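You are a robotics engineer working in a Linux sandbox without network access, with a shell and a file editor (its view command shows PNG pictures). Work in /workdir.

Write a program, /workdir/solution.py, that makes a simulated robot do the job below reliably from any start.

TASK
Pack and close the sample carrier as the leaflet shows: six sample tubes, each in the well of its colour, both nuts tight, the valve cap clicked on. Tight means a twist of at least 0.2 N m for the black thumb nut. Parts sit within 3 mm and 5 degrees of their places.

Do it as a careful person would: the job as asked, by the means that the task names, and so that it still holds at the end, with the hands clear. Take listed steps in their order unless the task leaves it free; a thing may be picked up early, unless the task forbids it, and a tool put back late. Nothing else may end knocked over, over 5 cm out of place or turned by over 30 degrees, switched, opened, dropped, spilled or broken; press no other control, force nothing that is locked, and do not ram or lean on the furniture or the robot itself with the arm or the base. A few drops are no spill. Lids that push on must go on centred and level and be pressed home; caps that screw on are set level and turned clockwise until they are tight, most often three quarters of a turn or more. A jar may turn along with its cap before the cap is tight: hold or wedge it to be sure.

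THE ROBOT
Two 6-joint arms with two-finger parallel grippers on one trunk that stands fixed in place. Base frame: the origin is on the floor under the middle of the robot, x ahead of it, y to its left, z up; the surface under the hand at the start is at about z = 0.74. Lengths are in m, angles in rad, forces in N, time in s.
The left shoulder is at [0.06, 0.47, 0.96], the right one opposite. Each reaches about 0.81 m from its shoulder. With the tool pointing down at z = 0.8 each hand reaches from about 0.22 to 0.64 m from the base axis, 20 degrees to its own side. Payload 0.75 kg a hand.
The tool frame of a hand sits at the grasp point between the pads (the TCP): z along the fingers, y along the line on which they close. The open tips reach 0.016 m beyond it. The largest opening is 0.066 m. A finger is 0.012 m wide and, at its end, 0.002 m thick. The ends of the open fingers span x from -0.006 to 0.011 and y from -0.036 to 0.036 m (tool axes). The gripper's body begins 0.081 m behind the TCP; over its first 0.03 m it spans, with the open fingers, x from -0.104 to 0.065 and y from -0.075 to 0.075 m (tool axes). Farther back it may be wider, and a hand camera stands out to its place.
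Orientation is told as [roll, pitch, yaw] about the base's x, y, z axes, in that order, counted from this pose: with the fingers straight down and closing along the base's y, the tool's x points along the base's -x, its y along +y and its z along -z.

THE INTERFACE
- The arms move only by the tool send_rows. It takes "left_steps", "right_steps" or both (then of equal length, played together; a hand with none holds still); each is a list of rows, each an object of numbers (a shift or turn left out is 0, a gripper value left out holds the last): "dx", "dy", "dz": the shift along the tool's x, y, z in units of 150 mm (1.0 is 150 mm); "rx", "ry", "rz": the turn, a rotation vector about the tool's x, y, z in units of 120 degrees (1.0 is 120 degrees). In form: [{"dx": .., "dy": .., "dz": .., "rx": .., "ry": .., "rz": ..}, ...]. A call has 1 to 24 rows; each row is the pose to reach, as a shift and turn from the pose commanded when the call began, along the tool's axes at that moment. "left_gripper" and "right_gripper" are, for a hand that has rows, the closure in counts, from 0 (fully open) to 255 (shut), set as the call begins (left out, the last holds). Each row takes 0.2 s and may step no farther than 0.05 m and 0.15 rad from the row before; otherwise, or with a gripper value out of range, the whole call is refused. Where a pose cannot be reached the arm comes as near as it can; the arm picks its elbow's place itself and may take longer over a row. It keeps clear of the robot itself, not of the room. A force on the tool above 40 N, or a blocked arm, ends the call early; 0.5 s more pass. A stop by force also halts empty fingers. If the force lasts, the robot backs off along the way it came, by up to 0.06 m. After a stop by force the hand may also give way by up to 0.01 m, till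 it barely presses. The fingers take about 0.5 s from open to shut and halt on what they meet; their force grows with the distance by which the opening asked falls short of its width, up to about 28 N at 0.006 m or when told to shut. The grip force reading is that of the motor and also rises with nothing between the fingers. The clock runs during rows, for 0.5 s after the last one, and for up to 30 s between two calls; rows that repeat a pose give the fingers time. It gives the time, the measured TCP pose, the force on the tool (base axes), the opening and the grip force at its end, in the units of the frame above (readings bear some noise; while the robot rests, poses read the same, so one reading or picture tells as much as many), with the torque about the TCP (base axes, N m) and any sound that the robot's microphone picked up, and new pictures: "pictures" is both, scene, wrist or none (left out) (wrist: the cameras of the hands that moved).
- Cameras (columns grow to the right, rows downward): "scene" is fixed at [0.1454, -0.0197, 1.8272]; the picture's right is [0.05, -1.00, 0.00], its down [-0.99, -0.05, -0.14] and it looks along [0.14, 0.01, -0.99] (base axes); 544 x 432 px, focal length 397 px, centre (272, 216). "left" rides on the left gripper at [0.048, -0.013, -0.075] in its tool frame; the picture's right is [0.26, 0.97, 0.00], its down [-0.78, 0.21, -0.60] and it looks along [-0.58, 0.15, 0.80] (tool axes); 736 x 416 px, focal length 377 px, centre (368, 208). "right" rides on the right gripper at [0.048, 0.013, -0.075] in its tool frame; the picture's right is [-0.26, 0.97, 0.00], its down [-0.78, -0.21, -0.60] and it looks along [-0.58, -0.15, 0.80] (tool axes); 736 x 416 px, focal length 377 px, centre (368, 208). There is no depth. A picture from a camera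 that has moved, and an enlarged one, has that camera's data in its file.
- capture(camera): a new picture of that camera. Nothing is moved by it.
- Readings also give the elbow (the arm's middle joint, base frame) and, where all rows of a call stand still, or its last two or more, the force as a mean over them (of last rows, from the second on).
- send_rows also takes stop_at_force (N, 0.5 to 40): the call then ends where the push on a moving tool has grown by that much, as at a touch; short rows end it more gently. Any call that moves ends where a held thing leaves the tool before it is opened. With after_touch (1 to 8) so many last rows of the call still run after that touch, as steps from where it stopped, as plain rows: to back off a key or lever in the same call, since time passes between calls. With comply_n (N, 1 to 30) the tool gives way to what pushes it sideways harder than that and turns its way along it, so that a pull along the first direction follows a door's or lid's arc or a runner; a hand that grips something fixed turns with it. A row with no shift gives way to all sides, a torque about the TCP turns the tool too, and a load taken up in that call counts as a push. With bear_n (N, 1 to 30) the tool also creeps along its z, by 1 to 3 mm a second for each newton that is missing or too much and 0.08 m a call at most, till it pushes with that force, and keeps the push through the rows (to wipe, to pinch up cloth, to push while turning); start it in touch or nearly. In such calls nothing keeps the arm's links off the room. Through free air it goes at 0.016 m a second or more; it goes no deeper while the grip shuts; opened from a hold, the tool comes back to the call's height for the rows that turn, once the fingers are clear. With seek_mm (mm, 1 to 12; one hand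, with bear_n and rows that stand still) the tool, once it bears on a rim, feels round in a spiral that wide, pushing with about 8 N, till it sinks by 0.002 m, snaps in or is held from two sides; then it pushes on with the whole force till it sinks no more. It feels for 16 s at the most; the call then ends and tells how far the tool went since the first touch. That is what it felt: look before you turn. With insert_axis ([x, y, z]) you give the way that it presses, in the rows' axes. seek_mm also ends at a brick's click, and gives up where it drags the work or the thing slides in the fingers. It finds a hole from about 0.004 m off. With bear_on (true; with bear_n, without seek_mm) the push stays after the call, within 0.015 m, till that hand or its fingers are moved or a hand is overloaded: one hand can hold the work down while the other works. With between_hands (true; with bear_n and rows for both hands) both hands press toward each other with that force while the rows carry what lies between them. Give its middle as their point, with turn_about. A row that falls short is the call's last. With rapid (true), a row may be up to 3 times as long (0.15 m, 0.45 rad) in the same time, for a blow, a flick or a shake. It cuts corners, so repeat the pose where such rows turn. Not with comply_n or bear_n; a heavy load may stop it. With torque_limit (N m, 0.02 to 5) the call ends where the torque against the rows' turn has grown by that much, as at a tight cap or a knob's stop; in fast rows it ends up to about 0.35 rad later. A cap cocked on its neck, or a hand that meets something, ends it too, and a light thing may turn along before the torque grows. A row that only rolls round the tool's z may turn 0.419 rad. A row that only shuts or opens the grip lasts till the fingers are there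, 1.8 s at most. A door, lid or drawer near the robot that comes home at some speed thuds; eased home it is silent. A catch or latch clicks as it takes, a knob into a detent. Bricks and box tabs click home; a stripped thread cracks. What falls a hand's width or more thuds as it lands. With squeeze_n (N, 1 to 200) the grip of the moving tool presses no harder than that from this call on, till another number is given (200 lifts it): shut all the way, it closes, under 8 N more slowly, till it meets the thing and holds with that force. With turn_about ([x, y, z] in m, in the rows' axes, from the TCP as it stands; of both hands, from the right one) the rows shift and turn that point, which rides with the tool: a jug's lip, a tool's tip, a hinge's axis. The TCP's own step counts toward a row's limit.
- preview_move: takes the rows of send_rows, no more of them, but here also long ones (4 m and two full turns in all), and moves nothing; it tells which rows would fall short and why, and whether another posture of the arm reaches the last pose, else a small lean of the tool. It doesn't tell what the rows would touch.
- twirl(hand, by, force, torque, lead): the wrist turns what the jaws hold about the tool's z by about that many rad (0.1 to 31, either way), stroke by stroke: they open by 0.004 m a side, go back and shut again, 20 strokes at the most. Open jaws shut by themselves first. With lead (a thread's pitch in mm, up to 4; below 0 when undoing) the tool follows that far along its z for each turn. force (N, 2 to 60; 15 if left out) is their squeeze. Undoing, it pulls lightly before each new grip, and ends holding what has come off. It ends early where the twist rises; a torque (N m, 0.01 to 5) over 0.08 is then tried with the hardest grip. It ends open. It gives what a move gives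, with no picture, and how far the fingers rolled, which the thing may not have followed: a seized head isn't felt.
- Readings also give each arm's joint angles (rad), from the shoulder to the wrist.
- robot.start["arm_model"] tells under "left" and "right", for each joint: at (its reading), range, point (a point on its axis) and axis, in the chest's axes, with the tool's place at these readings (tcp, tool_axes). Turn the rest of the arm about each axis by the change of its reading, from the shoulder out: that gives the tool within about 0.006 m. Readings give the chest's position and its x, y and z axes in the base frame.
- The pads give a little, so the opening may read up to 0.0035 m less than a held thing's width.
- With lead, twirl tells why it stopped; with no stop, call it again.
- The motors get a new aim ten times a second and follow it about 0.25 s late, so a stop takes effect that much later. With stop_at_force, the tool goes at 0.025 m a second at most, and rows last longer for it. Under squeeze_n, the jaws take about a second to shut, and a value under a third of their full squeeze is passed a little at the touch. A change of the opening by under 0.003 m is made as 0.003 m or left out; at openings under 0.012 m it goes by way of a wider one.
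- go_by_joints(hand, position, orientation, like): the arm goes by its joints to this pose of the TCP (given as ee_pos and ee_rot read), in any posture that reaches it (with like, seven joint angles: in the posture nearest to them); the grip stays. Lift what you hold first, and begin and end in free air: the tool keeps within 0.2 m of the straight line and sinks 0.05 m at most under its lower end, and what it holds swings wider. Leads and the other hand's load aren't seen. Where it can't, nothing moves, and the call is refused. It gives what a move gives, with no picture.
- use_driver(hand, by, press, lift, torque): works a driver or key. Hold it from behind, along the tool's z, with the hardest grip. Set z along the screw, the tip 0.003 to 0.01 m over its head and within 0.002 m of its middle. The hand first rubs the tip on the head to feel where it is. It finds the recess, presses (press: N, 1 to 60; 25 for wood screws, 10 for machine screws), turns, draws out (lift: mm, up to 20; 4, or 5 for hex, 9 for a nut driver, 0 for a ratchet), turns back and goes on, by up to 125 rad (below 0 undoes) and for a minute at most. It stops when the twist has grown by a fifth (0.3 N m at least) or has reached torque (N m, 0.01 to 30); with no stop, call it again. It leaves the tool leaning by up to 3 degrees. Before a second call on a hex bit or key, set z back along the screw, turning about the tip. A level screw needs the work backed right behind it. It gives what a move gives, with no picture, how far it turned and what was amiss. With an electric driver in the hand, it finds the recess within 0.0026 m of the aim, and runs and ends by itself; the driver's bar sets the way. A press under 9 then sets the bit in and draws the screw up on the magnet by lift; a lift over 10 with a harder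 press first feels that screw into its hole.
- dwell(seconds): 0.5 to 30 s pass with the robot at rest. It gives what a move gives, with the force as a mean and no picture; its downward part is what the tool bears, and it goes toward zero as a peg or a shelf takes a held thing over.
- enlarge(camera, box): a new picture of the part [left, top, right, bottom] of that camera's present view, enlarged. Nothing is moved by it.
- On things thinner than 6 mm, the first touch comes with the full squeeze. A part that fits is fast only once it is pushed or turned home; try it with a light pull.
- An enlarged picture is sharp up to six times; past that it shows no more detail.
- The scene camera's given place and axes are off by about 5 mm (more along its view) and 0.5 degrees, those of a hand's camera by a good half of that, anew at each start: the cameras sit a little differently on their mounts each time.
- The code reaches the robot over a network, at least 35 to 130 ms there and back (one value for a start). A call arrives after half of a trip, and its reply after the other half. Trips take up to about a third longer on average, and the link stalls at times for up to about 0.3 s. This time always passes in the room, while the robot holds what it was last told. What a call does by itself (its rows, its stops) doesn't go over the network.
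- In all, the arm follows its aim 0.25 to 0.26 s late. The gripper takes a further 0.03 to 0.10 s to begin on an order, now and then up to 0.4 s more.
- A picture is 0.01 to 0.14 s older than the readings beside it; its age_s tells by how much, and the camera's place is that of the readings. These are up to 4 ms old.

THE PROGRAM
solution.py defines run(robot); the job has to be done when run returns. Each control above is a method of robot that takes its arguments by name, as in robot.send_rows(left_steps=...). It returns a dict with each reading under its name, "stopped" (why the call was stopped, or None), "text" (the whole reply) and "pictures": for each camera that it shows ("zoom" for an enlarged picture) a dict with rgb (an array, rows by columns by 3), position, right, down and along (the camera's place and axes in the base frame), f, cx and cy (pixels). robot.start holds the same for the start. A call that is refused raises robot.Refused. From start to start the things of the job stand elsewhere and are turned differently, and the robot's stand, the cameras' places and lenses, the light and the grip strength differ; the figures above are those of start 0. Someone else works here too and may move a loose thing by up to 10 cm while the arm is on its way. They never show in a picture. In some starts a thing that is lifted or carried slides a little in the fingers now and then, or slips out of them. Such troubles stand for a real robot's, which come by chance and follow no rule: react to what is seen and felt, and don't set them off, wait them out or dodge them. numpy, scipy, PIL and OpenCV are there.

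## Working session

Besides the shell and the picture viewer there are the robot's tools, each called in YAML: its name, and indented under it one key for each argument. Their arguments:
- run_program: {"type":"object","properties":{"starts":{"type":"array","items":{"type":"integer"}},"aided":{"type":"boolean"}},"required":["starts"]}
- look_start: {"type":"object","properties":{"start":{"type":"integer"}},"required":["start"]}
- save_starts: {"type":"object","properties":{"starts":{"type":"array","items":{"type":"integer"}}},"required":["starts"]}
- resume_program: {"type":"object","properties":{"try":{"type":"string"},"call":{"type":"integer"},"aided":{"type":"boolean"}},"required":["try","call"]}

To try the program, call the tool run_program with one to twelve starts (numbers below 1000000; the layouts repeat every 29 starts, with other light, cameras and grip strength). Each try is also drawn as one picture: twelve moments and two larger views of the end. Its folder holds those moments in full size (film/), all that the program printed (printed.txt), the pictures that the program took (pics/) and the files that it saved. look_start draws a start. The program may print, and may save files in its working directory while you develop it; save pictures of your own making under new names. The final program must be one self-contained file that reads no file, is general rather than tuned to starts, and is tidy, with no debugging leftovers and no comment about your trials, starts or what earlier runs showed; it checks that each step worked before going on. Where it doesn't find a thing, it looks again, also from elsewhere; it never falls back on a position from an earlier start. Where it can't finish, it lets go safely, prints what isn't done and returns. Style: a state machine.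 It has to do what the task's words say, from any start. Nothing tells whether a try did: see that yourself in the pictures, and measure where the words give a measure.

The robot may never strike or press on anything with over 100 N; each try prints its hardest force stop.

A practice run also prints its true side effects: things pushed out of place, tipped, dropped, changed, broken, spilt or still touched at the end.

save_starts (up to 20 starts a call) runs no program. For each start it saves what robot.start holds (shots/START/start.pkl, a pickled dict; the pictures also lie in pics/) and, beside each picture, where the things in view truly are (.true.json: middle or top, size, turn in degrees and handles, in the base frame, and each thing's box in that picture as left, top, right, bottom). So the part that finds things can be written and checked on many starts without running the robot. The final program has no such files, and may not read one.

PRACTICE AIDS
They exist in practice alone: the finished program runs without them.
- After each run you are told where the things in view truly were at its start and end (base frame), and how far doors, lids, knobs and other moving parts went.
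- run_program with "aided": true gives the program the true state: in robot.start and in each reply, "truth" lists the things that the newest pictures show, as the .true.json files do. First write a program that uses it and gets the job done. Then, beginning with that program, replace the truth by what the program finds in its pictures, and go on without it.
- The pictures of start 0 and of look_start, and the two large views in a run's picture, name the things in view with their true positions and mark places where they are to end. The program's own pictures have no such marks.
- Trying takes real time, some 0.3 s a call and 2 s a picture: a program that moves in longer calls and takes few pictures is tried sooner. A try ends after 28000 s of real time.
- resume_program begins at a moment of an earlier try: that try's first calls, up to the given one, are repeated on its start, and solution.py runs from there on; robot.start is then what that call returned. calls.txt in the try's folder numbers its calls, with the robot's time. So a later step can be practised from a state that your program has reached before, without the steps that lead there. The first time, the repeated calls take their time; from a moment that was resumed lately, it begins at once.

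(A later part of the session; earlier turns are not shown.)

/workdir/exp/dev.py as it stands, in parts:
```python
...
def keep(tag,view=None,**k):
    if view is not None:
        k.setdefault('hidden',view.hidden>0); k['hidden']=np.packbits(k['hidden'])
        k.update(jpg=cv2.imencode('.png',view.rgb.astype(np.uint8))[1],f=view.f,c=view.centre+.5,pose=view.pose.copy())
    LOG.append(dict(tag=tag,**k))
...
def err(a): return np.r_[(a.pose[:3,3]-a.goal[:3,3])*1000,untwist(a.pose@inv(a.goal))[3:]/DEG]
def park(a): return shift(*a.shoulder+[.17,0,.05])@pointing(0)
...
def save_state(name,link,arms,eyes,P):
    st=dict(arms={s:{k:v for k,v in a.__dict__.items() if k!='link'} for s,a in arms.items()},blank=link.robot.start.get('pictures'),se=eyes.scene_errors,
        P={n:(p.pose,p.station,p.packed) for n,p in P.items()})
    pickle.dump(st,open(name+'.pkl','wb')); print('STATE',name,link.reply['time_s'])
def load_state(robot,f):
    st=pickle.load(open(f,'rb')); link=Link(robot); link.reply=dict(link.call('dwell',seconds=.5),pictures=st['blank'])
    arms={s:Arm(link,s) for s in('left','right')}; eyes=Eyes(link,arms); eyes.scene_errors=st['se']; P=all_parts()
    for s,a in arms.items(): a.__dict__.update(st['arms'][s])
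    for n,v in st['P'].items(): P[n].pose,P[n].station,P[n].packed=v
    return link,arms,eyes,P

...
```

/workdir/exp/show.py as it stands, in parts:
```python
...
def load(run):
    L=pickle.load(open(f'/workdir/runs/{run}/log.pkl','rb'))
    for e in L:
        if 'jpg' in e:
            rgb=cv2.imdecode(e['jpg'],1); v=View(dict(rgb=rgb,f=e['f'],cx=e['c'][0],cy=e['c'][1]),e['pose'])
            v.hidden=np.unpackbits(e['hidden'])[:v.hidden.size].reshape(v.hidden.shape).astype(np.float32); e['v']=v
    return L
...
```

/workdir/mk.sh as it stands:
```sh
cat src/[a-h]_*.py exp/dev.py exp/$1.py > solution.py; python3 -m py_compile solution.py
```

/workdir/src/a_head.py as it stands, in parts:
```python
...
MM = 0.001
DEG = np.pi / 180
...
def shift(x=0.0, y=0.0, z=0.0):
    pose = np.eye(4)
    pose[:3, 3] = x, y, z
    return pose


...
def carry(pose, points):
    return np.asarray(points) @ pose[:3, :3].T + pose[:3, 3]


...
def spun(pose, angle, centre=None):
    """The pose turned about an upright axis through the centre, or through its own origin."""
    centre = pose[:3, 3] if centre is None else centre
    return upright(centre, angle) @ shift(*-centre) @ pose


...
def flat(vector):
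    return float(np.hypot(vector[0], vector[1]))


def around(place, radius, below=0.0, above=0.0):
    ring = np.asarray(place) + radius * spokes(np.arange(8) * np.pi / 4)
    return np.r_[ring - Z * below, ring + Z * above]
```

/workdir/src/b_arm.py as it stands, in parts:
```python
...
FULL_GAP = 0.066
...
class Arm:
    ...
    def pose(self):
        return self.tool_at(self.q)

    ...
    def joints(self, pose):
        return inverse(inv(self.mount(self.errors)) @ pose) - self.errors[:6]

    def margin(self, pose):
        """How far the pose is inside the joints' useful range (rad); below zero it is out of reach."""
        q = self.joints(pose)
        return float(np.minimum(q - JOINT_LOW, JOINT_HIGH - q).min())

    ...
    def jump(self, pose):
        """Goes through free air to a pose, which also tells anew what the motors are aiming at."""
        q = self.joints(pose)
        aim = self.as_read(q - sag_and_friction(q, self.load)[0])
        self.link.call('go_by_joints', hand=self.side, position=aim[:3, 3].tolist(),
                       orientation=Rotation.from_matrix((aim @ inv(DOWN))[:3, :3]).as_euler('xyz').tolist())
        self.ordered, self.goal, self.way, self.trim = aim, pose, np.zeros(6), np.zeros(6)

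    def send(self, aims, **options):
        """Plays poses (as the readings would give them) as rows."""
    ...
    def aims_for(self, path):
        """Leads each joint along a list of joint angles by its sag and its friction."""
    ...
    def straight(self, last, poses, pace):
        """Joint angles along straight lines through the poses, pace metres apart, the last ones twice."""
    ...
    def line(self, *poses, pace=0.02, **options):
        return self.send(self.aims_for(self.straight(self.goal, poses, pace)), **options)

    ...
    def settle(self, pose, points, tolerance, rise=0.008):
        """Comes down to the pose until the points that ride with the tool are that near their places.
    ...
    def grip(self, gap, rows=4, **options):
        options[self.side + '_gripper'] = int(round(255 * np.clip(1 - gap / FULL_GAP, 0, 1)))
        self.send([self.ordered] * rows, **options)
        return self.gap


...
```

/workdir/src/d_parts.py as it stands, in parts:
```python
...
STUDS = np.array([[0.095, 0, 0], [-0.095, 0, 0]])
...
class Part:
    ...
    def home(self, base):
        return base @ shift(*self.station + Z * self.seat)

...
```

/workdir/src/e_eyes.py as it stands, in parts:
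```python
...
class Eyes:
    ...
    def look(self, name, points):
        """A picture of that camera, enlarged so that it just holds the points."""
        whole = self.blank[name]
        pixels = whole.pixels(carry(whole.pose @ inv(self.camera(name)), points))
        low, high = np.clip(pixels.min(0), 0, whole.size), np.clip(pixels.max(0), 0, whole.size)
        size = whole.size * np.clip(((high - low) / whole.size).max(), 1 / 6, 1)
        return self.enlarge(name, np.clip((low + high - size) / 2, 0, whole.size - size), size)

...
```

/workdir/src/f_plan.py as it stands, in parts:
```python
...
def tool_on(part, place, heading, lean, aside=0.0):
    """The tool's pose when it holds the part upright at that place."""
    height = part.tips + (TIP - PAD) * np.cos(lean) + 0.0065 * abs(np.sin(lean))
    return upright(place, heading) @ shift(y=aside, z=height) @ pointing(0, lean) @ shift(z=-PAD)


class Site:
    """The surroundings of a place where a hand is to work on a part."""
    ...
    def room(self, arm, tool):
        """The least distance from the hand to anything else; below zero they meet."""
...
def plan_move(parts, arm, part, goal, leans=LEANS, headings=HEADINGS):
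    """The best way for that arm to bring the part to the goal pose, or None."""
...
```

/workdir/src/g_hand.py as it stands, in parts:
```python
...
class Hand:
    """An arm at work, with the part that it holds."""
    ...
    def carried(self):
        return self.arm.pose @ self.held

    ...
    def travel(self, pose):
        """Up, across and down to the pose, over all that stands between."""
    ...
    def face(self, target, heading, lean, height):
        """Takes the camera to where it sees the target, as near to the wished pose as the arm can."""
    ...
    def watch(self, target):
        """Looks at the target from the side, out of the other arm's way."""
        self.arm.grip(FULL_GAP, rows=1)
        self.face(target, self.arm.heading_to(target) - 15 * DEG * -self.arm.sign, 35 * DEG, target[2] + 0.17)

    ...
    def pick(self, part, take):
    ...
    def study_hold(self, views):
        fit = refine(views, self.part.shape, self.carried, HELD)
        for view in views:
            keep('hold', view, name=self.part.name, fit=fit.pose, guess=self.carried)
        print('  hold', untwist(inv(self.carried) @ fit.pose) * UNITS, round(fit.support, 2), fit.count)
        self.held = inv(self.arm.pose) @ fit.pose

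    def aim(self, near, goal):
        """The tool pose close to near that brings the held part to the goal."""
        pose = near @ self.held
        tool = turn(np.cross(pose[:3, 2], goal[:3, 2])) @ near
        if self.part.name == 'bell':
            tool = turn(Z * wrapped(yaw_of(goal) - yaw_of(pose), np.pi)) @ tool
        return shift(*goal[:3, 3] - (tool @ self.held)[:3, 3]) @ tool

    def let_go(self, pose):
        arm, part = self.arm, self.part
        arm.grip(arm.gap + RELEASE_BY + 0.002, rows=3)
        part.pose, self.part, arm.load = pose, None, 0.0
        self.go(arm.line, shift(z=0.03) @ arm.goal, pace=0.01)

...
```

```bash
cd /workdir; grep -A14 "== gasket" runs/016_start{2,7,13}/printed.txt | grep -v settle | cut -d- -f2- | grep -E "gasket|press|hold|base"; cat >> src/f_plan.py <<'E'


@dataclass
class Strokes:
    """How a hand turns a nut: from the heading clockwise by the arc."""
    arm: Arm
    lean: float
    heading: float
    arc: float
    cost: float


def plan_strokes(parts, arm, nut, goal):
    """The best strokes that the arm can make round the nut's place, or None."""
    site, step = Site(parts, nut, goal, nut.width + 0.008), 5 * DEG
    inward = np.arctan2(*(parts['base'].place - site.place)[1::-1])
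    best = None
    for lean in np.arange(-10, 45, 5) * DEG:
        run = []
        for heading in inward + np.arange(-18, 54) * step:
            tool = tool_on(nut, site.place, heading, lean)
            fits = min(arm.margin(tool), arm.margin(shift(z=0.04) @ tool)) > 0.02 and site.room(arm, tool) > 1.5 * MM
            run = run[-12:] + [heading] if fits else []
            if len(run) > 6:
                arc = heading - run[0]
                cost = 1 / arc + 2 * lean ** 2 + 0.5 * (1 - np.cos(heading - arc / 2 - inward))
                if best is None or cost < best.cost:
                    best = Strokes(arm, lean, heading, arc, cost)
    return best
E
cat > exp/e11.py <<'E'
def job(robot):
    link,arms,eyes,P=load_state(robot,'/workdir/runs/016_start7/nut.pkl'); HL,HR=(Hand(a,eyes,P) for a in arms.values()); L,R=HL.arm,HR.arm
    B=P['base'].pose; near=min(STUDS,key=lambda st:flat(carry(B,st)-L.shoulder))
    nut=P['second nut']; nut.station=near; goal=nut.home(B)
    S=plan_strokes(P,L,nut,goal); print(S.lean/DEG,S.heading/DEG,S.arc/DEG,S.cost)
    p=plan_move(P,L,nut,goal,[S.lean],[S.heading])
    HR.arm.grip(FULL_GAP,rows=1); HR.face(goal[:3,3],25*DEG,45*DEG,.88)
    def W(t): 
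        keep('w '+t,eyes.look('right',around(goal[:3,3],.025,.01,.04)))
    HL.pick(nut,p.take); put=HL.aim(p.put,goal); HL.travel(shift(z=.035)@put)
    v=eyes.look('left',around(goal[:3,3],.03,.01,.05)); HL.study_hold([v]); keep('stud',v,name='base',fit=B); put=HL.aim(p.put,goal)
    W('hover'); L.settle(shift(z=.0115)@put,[HL.held[:3,3]],.4*MM); W('above')
    for z in (.008,.005,.002,-.001):
        L.line(shift(z=z)@put,pace=.002); print(z,(HL.carried[:3,3]-goal[:3,3])*1000,link.reply['left_wrist_force'],link.reply.get('sound'))
    W('down'); save_state('on',link,arms,eyes,P); pickle.dump((HL.held,put,goal,S.arc),open('on2.pkl','wb'))
    for k in range(14):
        c=HL.carried[:3,3] if k==0 else c
        top=L.goal; st=L.line(spun(top,-S.arc,goal[:3,3]))
        print(k,st,err(L),'z',round((L.pose[2,3]-put[2,3])*1000,1),link.reply['left_ft_torque'],link.reply['left_wrist_force'],L.gap,[l for l in link.reply['text'].split('\n') if 'ound' in l or 'lick' in l])
        if k%2==0: W(str(k))
        L.grip(nut.width+.006,rows=3); L.line(shift(z=.004)@put); L.grip(0,rows=4); L.line(shift(z=-.001)@put)
    L.grip(nut.width+.008,rows=3); L.line(shift(z=.05)@put); W('end')
E
sh mk.sh e11
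```

```text
runs/016_start2/printed.txt:== gasket 132.7
  locate gasket [-0.43 -0.51 -0.41 -0.33 -0.06  0.03] 0.66 155
  locate gasket [ 0.3   0.65  0.8   0.16  0.4  -0.02] 0.75 79
  base right [-0.2   0.36 -0.18 -0.09 -0.01  0.06] 0.85 335
  base left [ 0.13  0.58  0.26 -0.02  0.    0.02] 0.96 276
  hold [-1.4  -2.3   0.89  0.56  1.2  -0.  ] 0.24 138
  gasket down [-0.14 -0.34  1.17  0.05 -0.12 -0.09]
runs/016_start7/printed.txt:== gasket 133.9
  locate gasket [ 0.62  0.01 -0.36 -0.03  0.13 -0.01] 0.63 155
  locate gasket [-0.04 -0.2   0.98 -0.09 -0.08  0.  ] 0.81 38
  base right [ 0.17  0.55 -0.52  0.08 -0.05  0.08] 0.89 565
  base left [ 0.2   0.37  0.47  0.03  0.02 -0.04] 1.0 196
  hold [-1.73 -0.94  0.68  0.05 -0.62 -0.08] 0.54 197
  gasket down [ 0.2  -0.06  3.47  0.17 -0.09  0.11]
  gasket -0.07626806734406522 0.9834626132206621 0.4896507 98
runs/016_start13/printed.txt:== gasket 129.7
  locate gasket [-0.01  0.42 -0.06 -0.22 -0.07  0.01] 0.67 155
  locate gasket [-0.38  1.01 -0.12 -0.09  0.05  0.  ] 0.91 35
  base right [-0.44  0.37 -0.88  0.   -0.05  0.08] 0.9 577
  base left [ 0.15  0.03  0.09 -0.04 -0.1   0.08] 0.98 163
  hold [-1.34 -1.83  0.54  0.49 -0.03 -0.01] 0.53 193
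  gasket down [ 0.21 -0.69  3.71 -0.06 -0.32  0.24]
  gasket 8.776828484717946 8.044967846782562 0.79601574 98
```

resume_program:
  try: "016_start7"
  call: 378
  aided: true

```text
start 7: the program ran to its end; ended at 786 s after 112 calls; force stops 0; side effects: none; picture: runs/017_start7/film.png
truly, at the start (base frame, m): carrier base middle [0.455, 0.162, 0.759], turned -91.0 degrees; gasket ring middle [0.304, 0.37, 0.753], turned -72.0 degrees; desiccant cartridge middle [0.314, 0.046, 0.782], turned 43.0 degrees; keeper disc middle [0.329, -0.078, 0.75], turned 10.0 degrees; carrier bell middle [0.502, 0.466, 0.801], turned -72.0 degrees; red sample tube middle [0.267, 0.141, 0.771], turned 61.0 degrees; yellow sample tube middle [0.568, -0.262, 0.771], turned 41.0 degrees; green sample tube middle [0.581, -0.104, 0.771], turned 173.0 degrees; blue sample tube middle [0.553, 0.012, 0.771], turned 2.0 degrees; white sample tube middle [0.323, -0.168, 0.771], turned -4.0 degrees; orange sample tube middle [0.586, 0.146, 0.771], turned 177.0 degrees; black thumb nut middle [0.586, 0.209, 0.747], turned 39.0 degrees; black thumb nut middle [0.319, 0.182, 0.747], turned 170.0 degrees; valve cap middle [0.248, 0.205, 0.748], turned 6.0 degrees; purple sample tube middle [0.459, -0.181, 0.775], turned -61.0 degrees; sample holder middle [0.485, -0.115, 0.749], turned -90.0 degrees
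truly, at the end (base frame, m): carrier base middle [0.454, 0.162, 0.759], turned -91.0 degrees; gasket ring middle [0.455, 0.162, 0.758], turned -76.0 degrees; desiccant cartridge middle [0.455, 0.162, 0.799], turned 73.0 degrees; keeper disc middle [0.454, 0.161, 0.829], turned 41.0 degrees; carrier bell middle [0.454, 0.162, 0.821], turned -91.0 degrees; red sample tube middle [0.471, 0.132, 0.788], turned 82.0 degrees; yellow sample tube middle [0.49, 0.161, 0.788], turned 41.0 degrees; green sample tube middle [0.473, 0.192, 0.788], turned -137.0 degrees; blue sample tube middle [0.437, 0.193, 0.788], turned 42.0 degrees; white sample tube middle [0.42, 0.163, 0.788], turned 106.0 degrees; orange sample tube middle [0.436, 0.132, 0.788], turned 164.0 degrees; black thumb nut middle [0.586, 0.209, 0.747], turned 39.0 degrees; black thumb nut middle [0.456, 0.257, 0.78], turned 44.0 degrees; valve cap middle [0.248, 0.205, 0.748], turned 6.0 degrees; gasket rest middle [0.302, 0.371, 0.745], turned -75.0 degrees; sample carrier leaflet middle [0.743, 0.22, 0.873], turned -96.0 degrees
5.0 -60.85464566823594 60.00000000000001 0.9701605295407073
  locate second nut [-0.62  0.39 -0.13 -0.03  0.07  0.  ] 0.98 60
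  locate second nut [-0.33  0.42  0.12 -0.1  -0.01  0.  ] 0.96 60
  at grasp [ 0.96  2.09 -1.75  0.28  0.08 -0.12]
   settle [-1.52 -0.85 -0.45] [-2.61  1.06  0.2  -6.14  0.35  0.39]
   settle [ 0.49 -0.1   0.99] [-0.91 -2.68  0.22  5.78  0.29  0.39]
  gap 23.9 [ 0.17 -0.92  0.39 -0.23 -0.07  0.1 ]
  lifted [ 1.38 -2.07  1.12 -0.06 -0.15  0.01]
  hold [-0.02  0.01  0.05 -0.01 -0.02  0.  ] 0.88 38
   settle [-0.21 -1.99 -1.72] [-4.5   5.62 -3.13  0.86 -2.27 -5.7 ]
   settle [1.09 1.78 0.73] [ 4.06 -1.03 -1.25  1.72  2.55  3.3 ]
   settle [0.29 0.69 0.62] [ 0.95 -2.11  1.27  1.99 -0.43 -1.7 ]
   settle [-0.27  0.04  0.1 ] [ 1.56 -0.08 -0.2  -4.8   1.88  8.3 ]
0.008 [-0.4  -0.26  7.67] [-1.3, -0.3, 1.3] None
0.005 [-0.22 -0.29  5.78] [1.1, 0.5, 5.0] None
0.002 [ 0.04 -0.28  5.56] [0.7, 1.2, 11.9] None
-0.001 [ 0.21 -0.33  5.44] [-2.9, 2.0, 16.1] None
STATE on 652.4
0 None [-0.48 -0.54  6.1  -0.28  0.18 -0.33] z 5.1 [0.16, 0.02, 0.05] [-11.2, 3.7, 11.1] 0.0239 []
1 None [-0.36 -0.17  5.55 -0.25  0.22 -0.23] z 4.6 [0.16, -0.01, 0.04] [-10.8, 3.5, 9.6] 0.0251 []
2 None [-0.59 -1.29  5.78 -0.28  0.38 -0.06] z 4.8 [-0.08, -0.1, 0.13] [-11.2, 4.3, 10.4] 0.0247 []
3 None [-0.25 -0.5   4.12 -0.13  0.1  -0.08] z 3.1 [-0.01, -0.06, 0.07] [-8.8, 3.7, 6.8] 0.0239 []
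4 None [-1.16 -1.53  5.89 -0.2   0.37 -0.1 ] z 4.9 [-0.06, -0.06, 0.1] [-11.0, 4.5, 12.0] 0.0251 []
5 None [-0.48 -0.54  6.1  -0.26  0.22  0.13] z 5.1 [-0.05, -0.05, 0.14] [-11.2, 3.8, 10.3] 0.0243 []
6 None [-0.34 -0.44  5.7  -0.22  0.31  0.14] z 4.7 [-0.08, -0.1, 0.14] [-10.9, 5.7, 10.3] 0.0239 []
7 None [-0.46 -0.85  4.46 -0.12  0.26  0.21] z 3.5 [-0.09, -0.1, 0.18] [-10.9, 3.3, 9.1] 0.0251 []
8 None [-0.45 -0.66  5.02 -0.33  0.19  0.03] z 4.0 [0.05, 0.22, 0.11] [-7.8, 2.7, 10.2] 0.0243 []
9 None [-0.99 -1.28  4.83 -0.33  0.24 -0.16] z 3.8 [-0.05, -0.06, 0.1] [-10.7, 3.4, 8.8] 0.0243 []
10 None [-0.45 -0.61  4.41 -0.11  0.29 -0.06] z 3.4 [-0.07, -0.11, 0.09] [-10.0, 4.4, 7.4] 0.0251 []
11 None [-0.86 -0.91  4.98 -0.24  0.22 -0.34] z 4.0 [0.1, -0.03, 0.09] [-10.1, 3.9, 8.7] 0.0239 []
12 None [-0.7  -0.95  4.77 -0.22  0.27  0.06] z 3.8 [-0.12, -0.06, 0.09] [-11.5, 3.8, 10.8] 0.0247 []
13 None [-0.45 -0.77  4.16 -0.14  0.24 -0.41] z 3.2 [0.07, -0.02, 0.06] [-8.6, 4.0, 8.8] 0.0251 []
```

```bash
cd /workdir/exp; python3 show.py 017_start7 "i>=2" 4 16
```

```text
13
```

View /workdir/v/a.png

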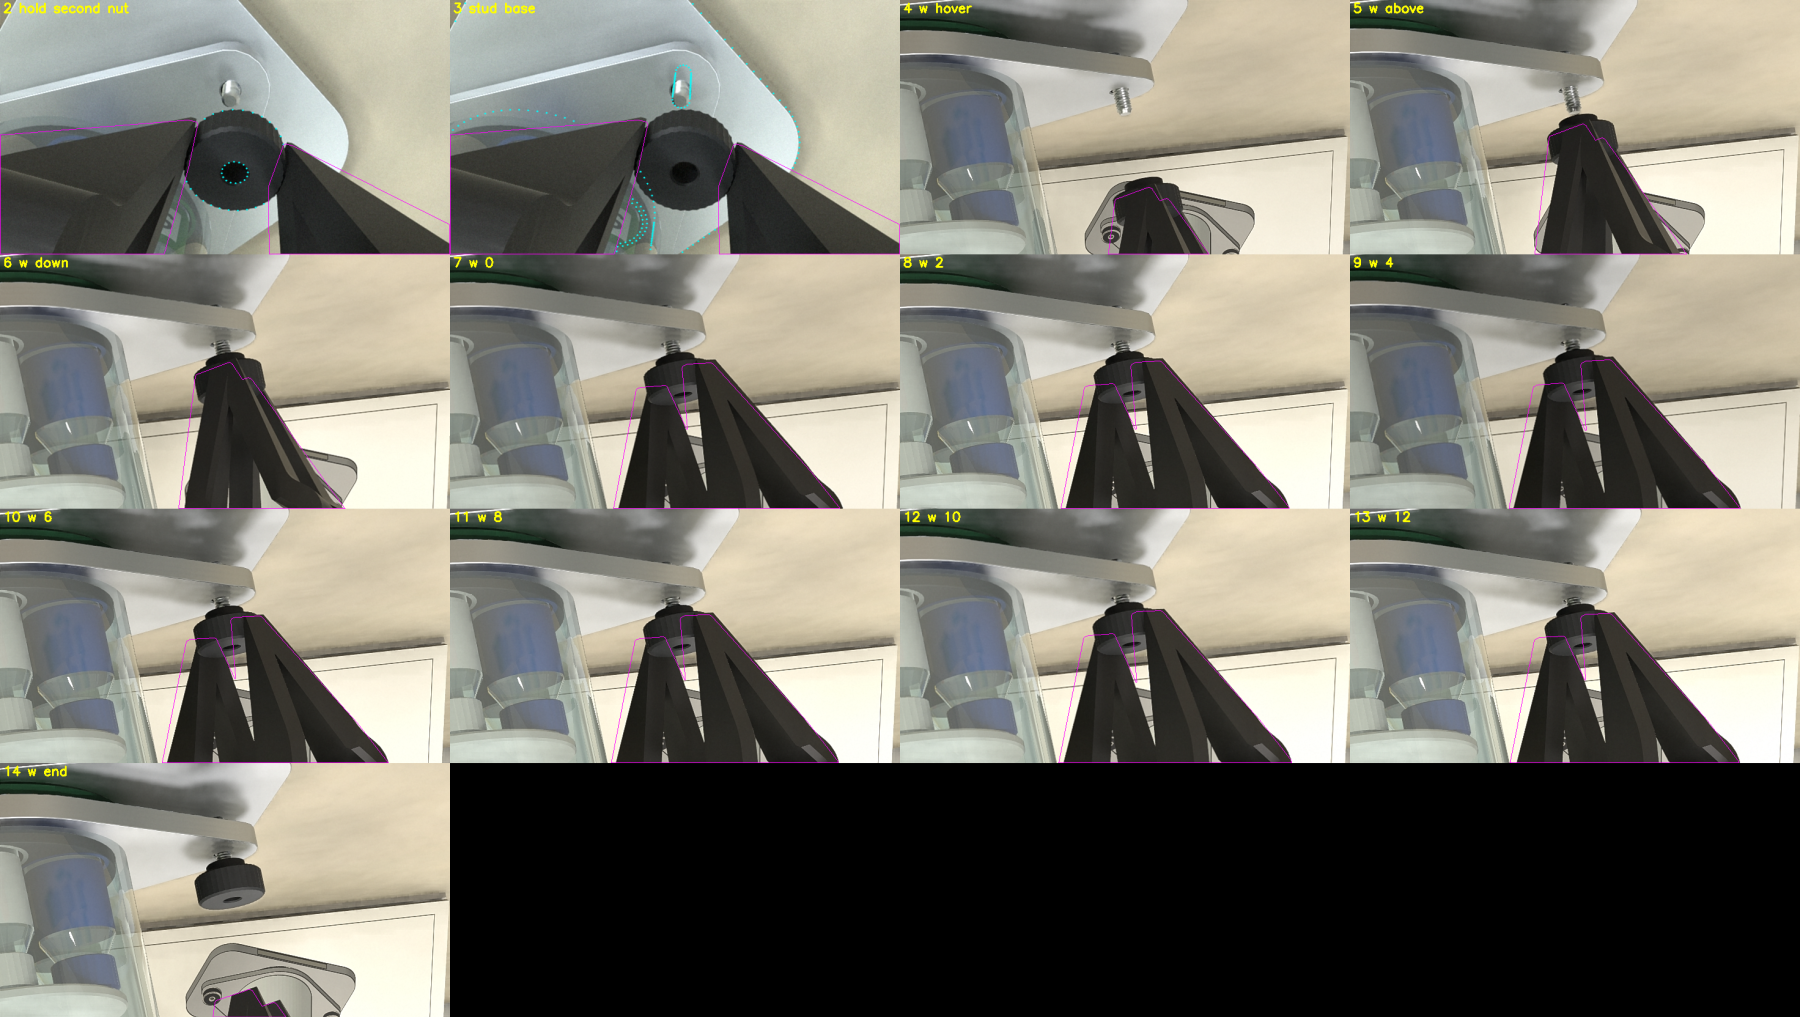

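```bash
cd /workdir; tail -1 runs/017_start7/calls.txt; cat > exp/e12.py <<'E'
def snd(link): return [l for l in link.reply['text'].split('\n') if not l.startswith(('left_','right_','time','chest'))]
def strokes(H,put,goal,arc,n,h,W):
    a=H.arm; link=a.link; g=a.side+'_gripper'
    for k in range(n):
        top=shift(z=h)@put
        a.send(a.aims_for(a.straight(a.goal,[top],.01)),**{g:100 if k else 255})if 0 else None
        path=[a.joints(top)]*3+a.straight(top,[spun(top,-arc*s,goal[:3,3]) for s in np.linspace(0,1,9)[1:]],.01)
        st=a.send(a.aims_for(path),torque_limit=.3,**{g:255})
        print(k,(st or '')[:150],err(a),link.reply[a.side+'_ft_torque'],link.reply[a.side+'_wrist_force'],a.gap,snd(link) if not st else '')
        h=max(h-arc/2/np.pi*MM,0); top=shift(z=h)@put
        a.send(a.aims_for([a.joints(a.goal)]*2+a.straight(a.goal,[top],.01)),**{g:int(255*(1-.033/.066))})
        if st: W(str(k)); stops=locals().get('stops',0)+1
        if st and stops>=3: break
def job(robot):
    link,arms,eyes,P=load_state(robot,'/workdir/runs/017_start7/on.pkl'); HL,HR=(Hand(a,eyes,P) for a in arms.values()); L,R=HL.arm,HR.arm
    held,put,goal,arc=pickle.load(open('/workdir/runs/017_start7/on2.pkl','rb')); B=P['base'].pose
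    L.load=0; L.jump(shift(z=.05)@put); L.line(shift(z=.003)@put,pace=.008)
    def W(t): keep('w '+t,eyes.look('right',around(goal[:3,3],.025,.01,.04)))
    strokes(HL,put,goal,arc,40,.003,W); L.line(shift(z=.05)@put); W('end'); P['second nut'].pose=goal; P['second nut'].packed=True
    HR.park()
    cap=P['valve cap']; g=cap.home(B); p=plan_move(P,L,cap,g); HL.pick(cap,p.take); put=HL.aim(p.put,g); HR.watch(g[:3,3]); HL.travel(shift(z=.035)@put)
    def W(t): keep('w '+t,eyes.look('right',around(g[:3,3],.02,.02,.03)))
    v=eyes.look('left',around(g[:3,3],.03,.02,.05)); HL.study_hold([v]); keep('stem',v,name='bell',fit=P['bell'].pose); put=HL.aim(p.put,g)
    W('hover'); L.settle(shift(z=.0125)@put,[HL.held[:3,3]],.5*MM); W('above')
    for z in (.008,.004,0,-.003,-.006,-.009,-.012,-.016,-.02):
        st=L.line(shift(z=z)@put,pace=.002); print(z,st,(HL.carried[:3,3]-g[:3,3])*1000,link.reply['left_wrist_force'],snd(link))
        if 'lick' in link.reply['text'] or st: break
    W('down'); L.line(shift(z=.001)@put); HL.let_go(g); W('free'); cap.packed=True; HL.park(); HR.park(); save_state('capped',link,arms,eyes,P); print(list(link.reply))
E
sh mk.sh e12
```

```text
490 786.0 s enlarge
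```

resume_program:
  try: "017_start7"
  call: 490
  aided: true

```text
start 7: the program crashed; ended at 787 s after 1 calls; force stops 0; side effects: none; picture: runs/018_start7/film.png
truly, at the start (base frame, m): carrier base middle [0.455, 0.162, 0.759], turned -91.0 degrees; gasket ring middle [0.304, 0.37, 0.753], turned -72.0 degrees; desiccant cartridge middle [0.314, 0.046, 0.782], turned 43.0 degrees; keeper disc middle [0.329, -0.078, 0.75], turned 10.0 degrees; carrier bell middle [0.502, 0.466, 0.801], turned -72.0 degrees; red sample tube middle [0.267, 0.141, 0.771], turned 61.0 degrees; yellow sample tube middle [0.568, -0.262, 0.771], turned 41.0 degrees; green sample tube middle [0.581, -0.104, 0.771], turned 173.0 degrees; blue sample tube middle [0.553, 0.012, 0.771], turned 2.0 degrees; white sample tube middle [0.323, -0.168, 0.771], turned -4.0 degrees; orange sample tube middle [0.586, 0.146, 0.771], turned 177.0 degrees; black thumb nut middle [0.586, 0.209, 0.747], turned 39.0 degrees; black thumb nut middle [0.319, 0.182, 0.747], turned 170.0 degrees; valve cap middle [0.248, 0.205, 0.748], turned 6.0 degrees; purple sample tube middle [0.459, -0.181, 0.775], turned -61.0 degrees; sample holder middle [0.485, -0.115, 0.749], turned -90.0 degrees
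truly, at the end (base frame, m): carrier base middle [0.454, 0.162, 0.759], turned -91.0 degrees; gasket ring middle [0.455, 0.162, 0.758], turned -76.0 degrees; desiccant cartridge middle [0.455, 0.162, 0.799], turned 73.0 degrees; keeper disc middle [0.454, 0.161, 0.829], turned 41.0 degrees; carrier bell middle [0.454, 0.162, 0.821], turned -91.0 degrees; red sample tube middle [0.471, 0.132, 0.788], turned 82.0 degrees; yellow sample tube middle [0.49, 0.161, 0.788], turned 41.0 degrees; green sample tube middle [0.473, 0.192, 0.788], turned -137.0 degrees; blue sample tube middle [0.437, 0.193, 0.788], turned 42.0 degrees; white sample tube middle [0.42, 0.163, 0.788], turned 106.0 degrees; orange sample tube middle [0.436, 0.132, 0.788], turned 164.0 degrees; black thumb nut middle [0.586, 0.209, 0.747], turned 39.0 degrees; black thumb nut middle [0.456, 0.257, 0.78], turned 44.0 degrees; valve cap middle [0.248, 0.205, 0.748], turned 6.0 degrees; gasket rest middle [0.302, 0.371, 0.745], turned -75.0 degrees; sample carrier leaflet middle [0.743, 0.22, 0.873], turned -96.0 degrees
Traceback (most recent call last):
  File "solution.py", line 1295, in run
    try: job(robot)
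         ~~~^^^^^^^
  File "solution.py", line 1351, in job
    link,arms,eyes,P=load_state(robot,'/workdir/runs/017_start7/on.pkl'); HL,HR=(Hand(a,eyes,P) for a in arms.values()); L,R=HL.arm,HR.arm
                     ~~~~~~~~~~^^^^^^^^^^^^^^^^^^^^^^^^^^^^^^^^^^^^^^^^^
  File "solution.py", line 1303, in load_state
    arms={s:Arm(link,s) for s in('left','right')}; eyes=Eyes(link,arms); eyes.scene_errors=st['se']; P=all_parts()
            ~~~^^^^^^^^
  File "solution.py", line 171, in __init__
    self.told_lens = inv(self.pose) @ camera_pose(link.reply['pictures'][side])
                                                  ~~~~~~~~~~~~~~~~~~~~~~^^^^^^
KeyError: 'left'
```

```bash
cd /workdir; python3 - <<'E'
import pickle
a=pickle.load(open('runs/016_start7/nut.pkl','rb')); b=pickle.load(open('runs/017_start7/on.pkl','rb')); b['blank']=a['blank']; pickle.dump(b,open('runs/017_start7/on.pkl','wb'))
s=open('exp/dev.py').read()
s=s.replace("blank=link.robot.start.get('pictures')","blank=getattr(link,'blank',None) or link.robot.start.get('pictures')").replace("pictures=st['blank'])\n","pictures=st['blank']); link.blank=st['blank']\n")
open('exp/dev.py','w').write(s)
E
sh mk.sh e12
```

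```text
(no output)
```

resume_program:
  try: "017_start7"
  call: 490
  aided: true

```text
start 7: the program ran to its end; ended at 1187 s after 129 calls; force stops 0; side effects: none; picture: runs/019_start7/film.png
truly, at the start (base frame, m): carrier base middle [0.455, 0.162, 0.759], turned -91.0 degrees; gasket ring middle [0.304, 0.37, 0.753], turned -72.0 degrees; desiccant cartridge middle [0.314, 0.046, 0.782], turned 43.0 degrees; keeper disc middle [0.329, -0.078, 0.75], turned 10.0 degrees; carrier bell middle [0.502, 0.466, 0.801], turned -72.0 degrees; red sample tube middle [0.267, 0.141, 0.771], turned 61.0 degrees; yellow sample tube middle [0.568, -0.262, 0.771], turned 41.0 degrees; green sample tube middle [0.581, -0.104, 0.771], turned 173.0 degrees; blue sample tube middle [0.553, 0.012, 0.771], turned 2.0 degrees; white sample tube middle [0.323, -0.168, 0.771], turned -4.0 degrees; orange sample tube middle [0.586, 0.146, 0.771], turned 177.0 degrees; black thumb nut middle [0.586, 0.209, 0.747], turned 39.0 degrees; black thumb nut middle [0.319, 0.182, 0.747], turned 170.0 degrees; valve cap middle [0.248, 0.205, 0.748], turned 6.0 degrees; purple sample tube middle [0.459, -0.181, 0.775], turned -61.0 degrees; sample holder middle [0.485, -0.115, 0.749], turned -90.0 degrees
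truly, at the end (base frame, m): carrier base middle [0.454, 0.164, 0.759], turned -91.0 degrees; desiccant cartridge middle [0.454, 0.163, 0.799], turned 72.0 degrees; keeper disc middle [0.454, 0.163, 0.828], turned 41.0 degrees; carrier bell middle [0.455, 0.17, 0.827], turned -91.0 degrees; yellow sample tube middle [0.489, 0.162, 0.788], turned 41.0 degrees; green sample tube middle [0.472, 0.194, 0.788], turned -138.0 degrees; blue sample tube middle [0.437, 0.195, 0.788], turned 42.0 degrees; white sample tube middle [0.419, 0.165, 0.788], turned 106.0 degrees; black thumb nut middle [0.586, 0.209, 0.747], turned 39.0 degrees; black thumb nut middle [0.457, 0.259, 0.773], turned 179.0 degrees; valve cap middle [0.448, 0.152, 0.865], turned -16.0 degrees; gasket rest middle [0.302, 0.371, 0.745], turned -75.0 degrees; purple sample tube middle [0.459, -0.181, 0.775], turned -61.0 degrees
 0.34 0.76] [-0.07, 0.02, 0.11] [-8.4, 3.4, 5.2] 0.0239 ["left joints allow a turn about the tool's z of: [1.222, -4.712]"]
39  [0.56 2.75 0.59 0.13 0.42 0.38] [-0.19, -0.26, 0.15] [-8.3, 2.9, 0.9] 0.0247 ["left joints allow a turn about the tool's z of: [1.222, -4.712]"]
  locate valve cap [ 0.28 -0.58  0.08 -0.02 -0.01  0.  ] 1.0 43
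  locate valve cap [ 0.17 -0.11  0.36 -0.03 -0.05 -0.  ] 1.0 43
  at grasp [ 1.26  1.07 -0.19 -0.02 -0.05  0.01]
  gap 16.0 [ 1.36  1.35 -0.28 -0.06  0.06 -0.02]
  lifted [ 2.19  0.39  0.32  0.05  0.15 -0.24]
  hold [ 0.29 -0.15 -0.31  0.01 -0.62  0.  ] 1.0 15
   settle [ 1.35 -0.56  0.47] [ 1.62  2.65 -6.2  -2.04  1.03  2.48]
   settle [1.07 0.51 1.64] [-0.05 -3.77  0.82  5.08 -2.28 -1.52]
   settle [-1.02 -1.63 -0.73] [-3.52  3.63 -3.75 -0.71  2.88 -1.52]
   settle [1.1  1.61 1.07] [ 3.36 -1.46 -1.17  1.24  2.58  0.48]
   settle [1.06 0.45 0.82] [ 1.32 -0.95 -1.18  1.61 -0.67  0.48]
   settle [-1.19 -1.99 -0.97] [-4.33  6.32 -7.56 -0.63  6.71 -4.52]
0.008 None [-0.23 -2.63 10.95] [4.1, -3.2, 10.6] ["left joints allow a turn about the tool's z of: [2.967, -2.967]"]
0.004 None [ 0.14 -2.98 10.75] [3.4, -3.4, 11.9] ["left joints allow a turn about the tool's z of: [2.967, -2.967]"]
0 None [ 0.57 -3.39 10.51] [-0.2, 0.1, 15.0] ["left joints allow a turn about the tool's z of: [2.967, -2.967]"]
-0.003 None [ 0.85 -3.49 10.43] [0.3, 1.2, 17.8] ["left joints allow a turn about the tool's z of: [2.967, -2.967]"]
-0.006 None [ 0.96 -3.57 10.42] [-0.7, 0.8, 19.7] ["left joints allow a turn about the tool's z of: [2.967, -2.967]"]
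-0.009 None [ 1.29 -3.79 10.24] [-2.3, 1.0, 23.7] ["left joints allow a turn about the tool's z of: [2.967, -2.967]"]
-0.012 None [ 1.39 -3.97 10.1 ] [-2.2, 2.0, 25.6] ["left joints allow a turn about the tool's z of: [2.967, -2.967]"]
-0.016 None [ 1.68 -4.16  9.97] [-3.7, 3.1, 29.7] ["left joints allow a turn about the tool's z of: [2.967, -2.967]"]
-0.02 None [ 1.93 -4.39  9.91] [-4.8, 3.0, 33.9] ["left joints allow a turn about the tool's z of: [2.967, -2.967]"]
STATE capped 1187.1
['stopped', 'text', 'time_s', 'left_ee_pos', 'left_ee_rot', 'left_wrist_force', 'left_ft_torque', 'left_finger_gap', 'left_gripper_force', 'left_joint angles', 'left_elbow', 'right_ee_pos', 'right_ee_rot', 'right_wrist_force', 'right_ft_torque', 'right_finger_gap', 'right_gripper_force', 'right_joint angles', 'right_elbow', "right joints allow a turn about the tool's z of", 'chest position', 'chest axes', 'truth', 'pictures']
```

```bash
cd /workdir/exp; sed 's/\["left joints.*//' ../runs/019_start7/printed.txt | head -40 | cut -c1-200; python3 show.py 019_start7 "tag[0] in 'ws'" 4 16
```

```text
0  [-0.95 -0.54 -0.75 -0.11 -0.14 -0.02] [-0.16, -0.28, 0.03] [-7.7, 1.0, 0.6] 0.0239 
1  [-0.72  0.17  0.19 -0.12  0.05  0.14] [0.12, 0.06, 0.09] [-6.6, 2.0, 2.9] 0.0247 
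2  [-1.54 -1.69  0.17 -0.02  0.52 -0.37] [-0.05, -0.29, 0.1] [-9.0, 2.4, 2.1] 0.0251 
3  [-1.12 -0.54  0.71 -0.06  0.3  -0.24] [0.0, -0.21, 0.04] [-8.1, 1.8, 3.3] 0.0239 
4  [-1.04 -0.08  0.32  0.15  0.29 -0.02] [-0.08, -0.18, 0.09] [-8.2, 2.5, 2.5] 0.0247 
5  [-1.44 -1.    0.42 -0.04  0.36 -0.19] [-0.04, -0.25, 0.03] [-9.2, 2.8, 2.0] 0.0247 
6  [-1.59 -0.87  0.72 -0.09  0.33 -0.08] [-0.04, -0.3, 0.11] [-8.9, 3.1, 3.1] 0.0239 
7  [-1.14 -0.27  0.45  0.26  0.39 -0.15] [-0.11, -0.24, 0.07] [-7.6, 2.4, 1.2] 0.0247 
8  [-2.48 -0.99  0.83 -0.05  0.34  0.19] [0.01, 0.07, 0.15] [-8.9, 1.6, 4.1] 0.0247 
9  [-2.58 -1.42  0.03 -0.01  0.35  0.29] [0.06, 0.16, 0.15] [-7.4, 2.3, 1.6] 0.0239 
10  [-1.89 -0.76  0.6  -0.07  0.36  0.04] [-0.01, 0.11, 0.15] [-8.7, 2.8, 3.1] 0.0247 
11  [-2.66 -1.2   0.23 -0.01  0.46  0.17] [0.0, 0.13, 0.09] [-8.6, 1.9, 3.3] 0.0247 
12  [-2.09 -0.63  0.02  0.05  0.52  0.21] [-0.07, -0.12, 0.15] [-9.0, 3.7, 2.6] 0.0239 
13  [-2.79 -1.29  0.65  0.11  0.37  0.04] [0.06, 0.11, 0.12] [-9.4, 1.3, 4.0] 0.0251 
14  [-3.18 -1.38 -0.27  0.02  0.46  0.12] [-0.02, -0.01, 0.12] [-10.3, 3.2, 2.3] 0.0247 
15  [-3.08 -1.51  0.74 -0.06  0.28  0.  ] [0.09, 0.05, 0.1] [-9.2, 2.5, 4.0] 0.0239 
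16  [-3.68 -1.51  0.13 -0.02  0.39 -0.25] [0.02, -0.01, 0.14] [-9.7, 2.4, 4.6] 0.0251 
17  [-3.82 -2.09 -0.19  0.2   0.82 -0.32] [-0.08, -0.2, 0.12] [-10.9, 2.7, 2.4] 0.0243 
18  [-3.45 -1.57 -0.26  0.17  0.74 -0.1 ] [0.1, 0.1, 0.13] [-10.3, 2.0, 4.5] 0.0239 
19  [-3.15 -1.87  0.73  0.06  0.64 -0.18] [-0.12, -0.14, 0.15] [-10.8, 2.7, 4.1] 0.0251 
20  [-3.02 -1.23 -0.03  0.04  0.57 -0.19] [-0.12, -0.2, 0.15] [-9.8, 3.0, 1.7] 0.0243 
21  [-2.61 -0.93  0.27  0.04  0.43  0.04] [-0.22, -0.18, 0.12] [-9.7, 2.7, 1.8] 0.0239 
22  [-2.57 -1.16  0.91  0.05  0.61  0.05] [0.02, 0.12, 0.17] [-8.4, 2.2, 4.2] 0.0251 
23  [-3.17 -1.04  0.92  0.12  0.79  0.2 ] [-0.11, -0.22, 0.17] [-11.0, 3.7, 4.5] 0.0243 
24  [-2.78 -0.98  0.78  0.17  0.93 -0.09] [-0.22, -0.11, 0.15] [-10.3, 4.8, 4.7] 0.0239 
25  [-2.28 -0.28  0.66  0.09  0.57  0.12] [-0.06, -0.03, 0.12] [-11.5, 3.9, 6.0] 0.0251 
26  [-2.77 -1.26  0.06  0.18  0.51  0.03] [-0.12, -0.14, 0.17] [-10.5, 3.7, 4.4] 0.0243 
27  [-2.29 -0.4  -0.19  0.13  0.68 -0.01] [-0.21, -0.13, 0.15] [-10.6, 4.2, 2.8] 0.0239 
28  [-2.04 -0.36  0.46  0.1   0.62  0.01] [-0.22, -0.13, 0.13] [-9.4, 2.0, 2.0] 0.0251 
29  [-1.9  -0.42  0.5   0.07  0.53  0.13] [-0.17, -0.14, 0.18] [-10.2, 3.8, 4.0] 0.0243 
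30  [-1.62 -0.01  0.51  0.21  0.63  0.34] [0.13, 0.07, 0.1] [-9.8, 2.9, 3.7] 0.0239 
31  [-1.56  0.42  0.09  0.12  0.63  0.22] [0.06, 0.08, 0.15] [-7.1, 1.1, 1.2] 0.0251 
32  [-1.55  0.42  0.55  0.19  0.58  0.23] [-0.14, -0.13, 0.12] [-8.3, 3.6, 3.5] 0.0243 
33  [-0.96  0.96  0.39  0.13  0.43  0.52] [-0.18, -0.13, 0.06] [-8.9, 2.6, 1.7] 0.0243 
34  [-0.57  1.28  0.68  0.24  0.82  0.04] [0.09, 0.1, 0.07] [-8.6, 3.4, 4.7] 0.0251 
35  [-0.86  0.97  0.7   0.1   0.61  0.32] [-0.23, -0.07, 0.23] [-9.9, 4.2, 4.2] 0.0239 
36  [-0.51  1.95  0.74  0.23  0.46  0.66] [-0.04, -0.14, 0.13] [-9.0, 3.2, 2.4] 0.0247 
37  [-0.08  2.08  0.5   0.05  0.51  0.64] [-0.01, -0.04, 0.12] [-9.0, 3.5, 4.3] 0.0247 
38  [0.23 2.37 0.98 0.17 0.34 0.76] [-0.07, 0.02, 0.11] [-8.4, 3.4, 5.2] 0.0239 
39  [0.56 2.75 0.59 0.13 0.42 0.38] [-0.19, -0.26, 0.15] [-8.3, 2.9, 0.9] 0.0247 
6
```

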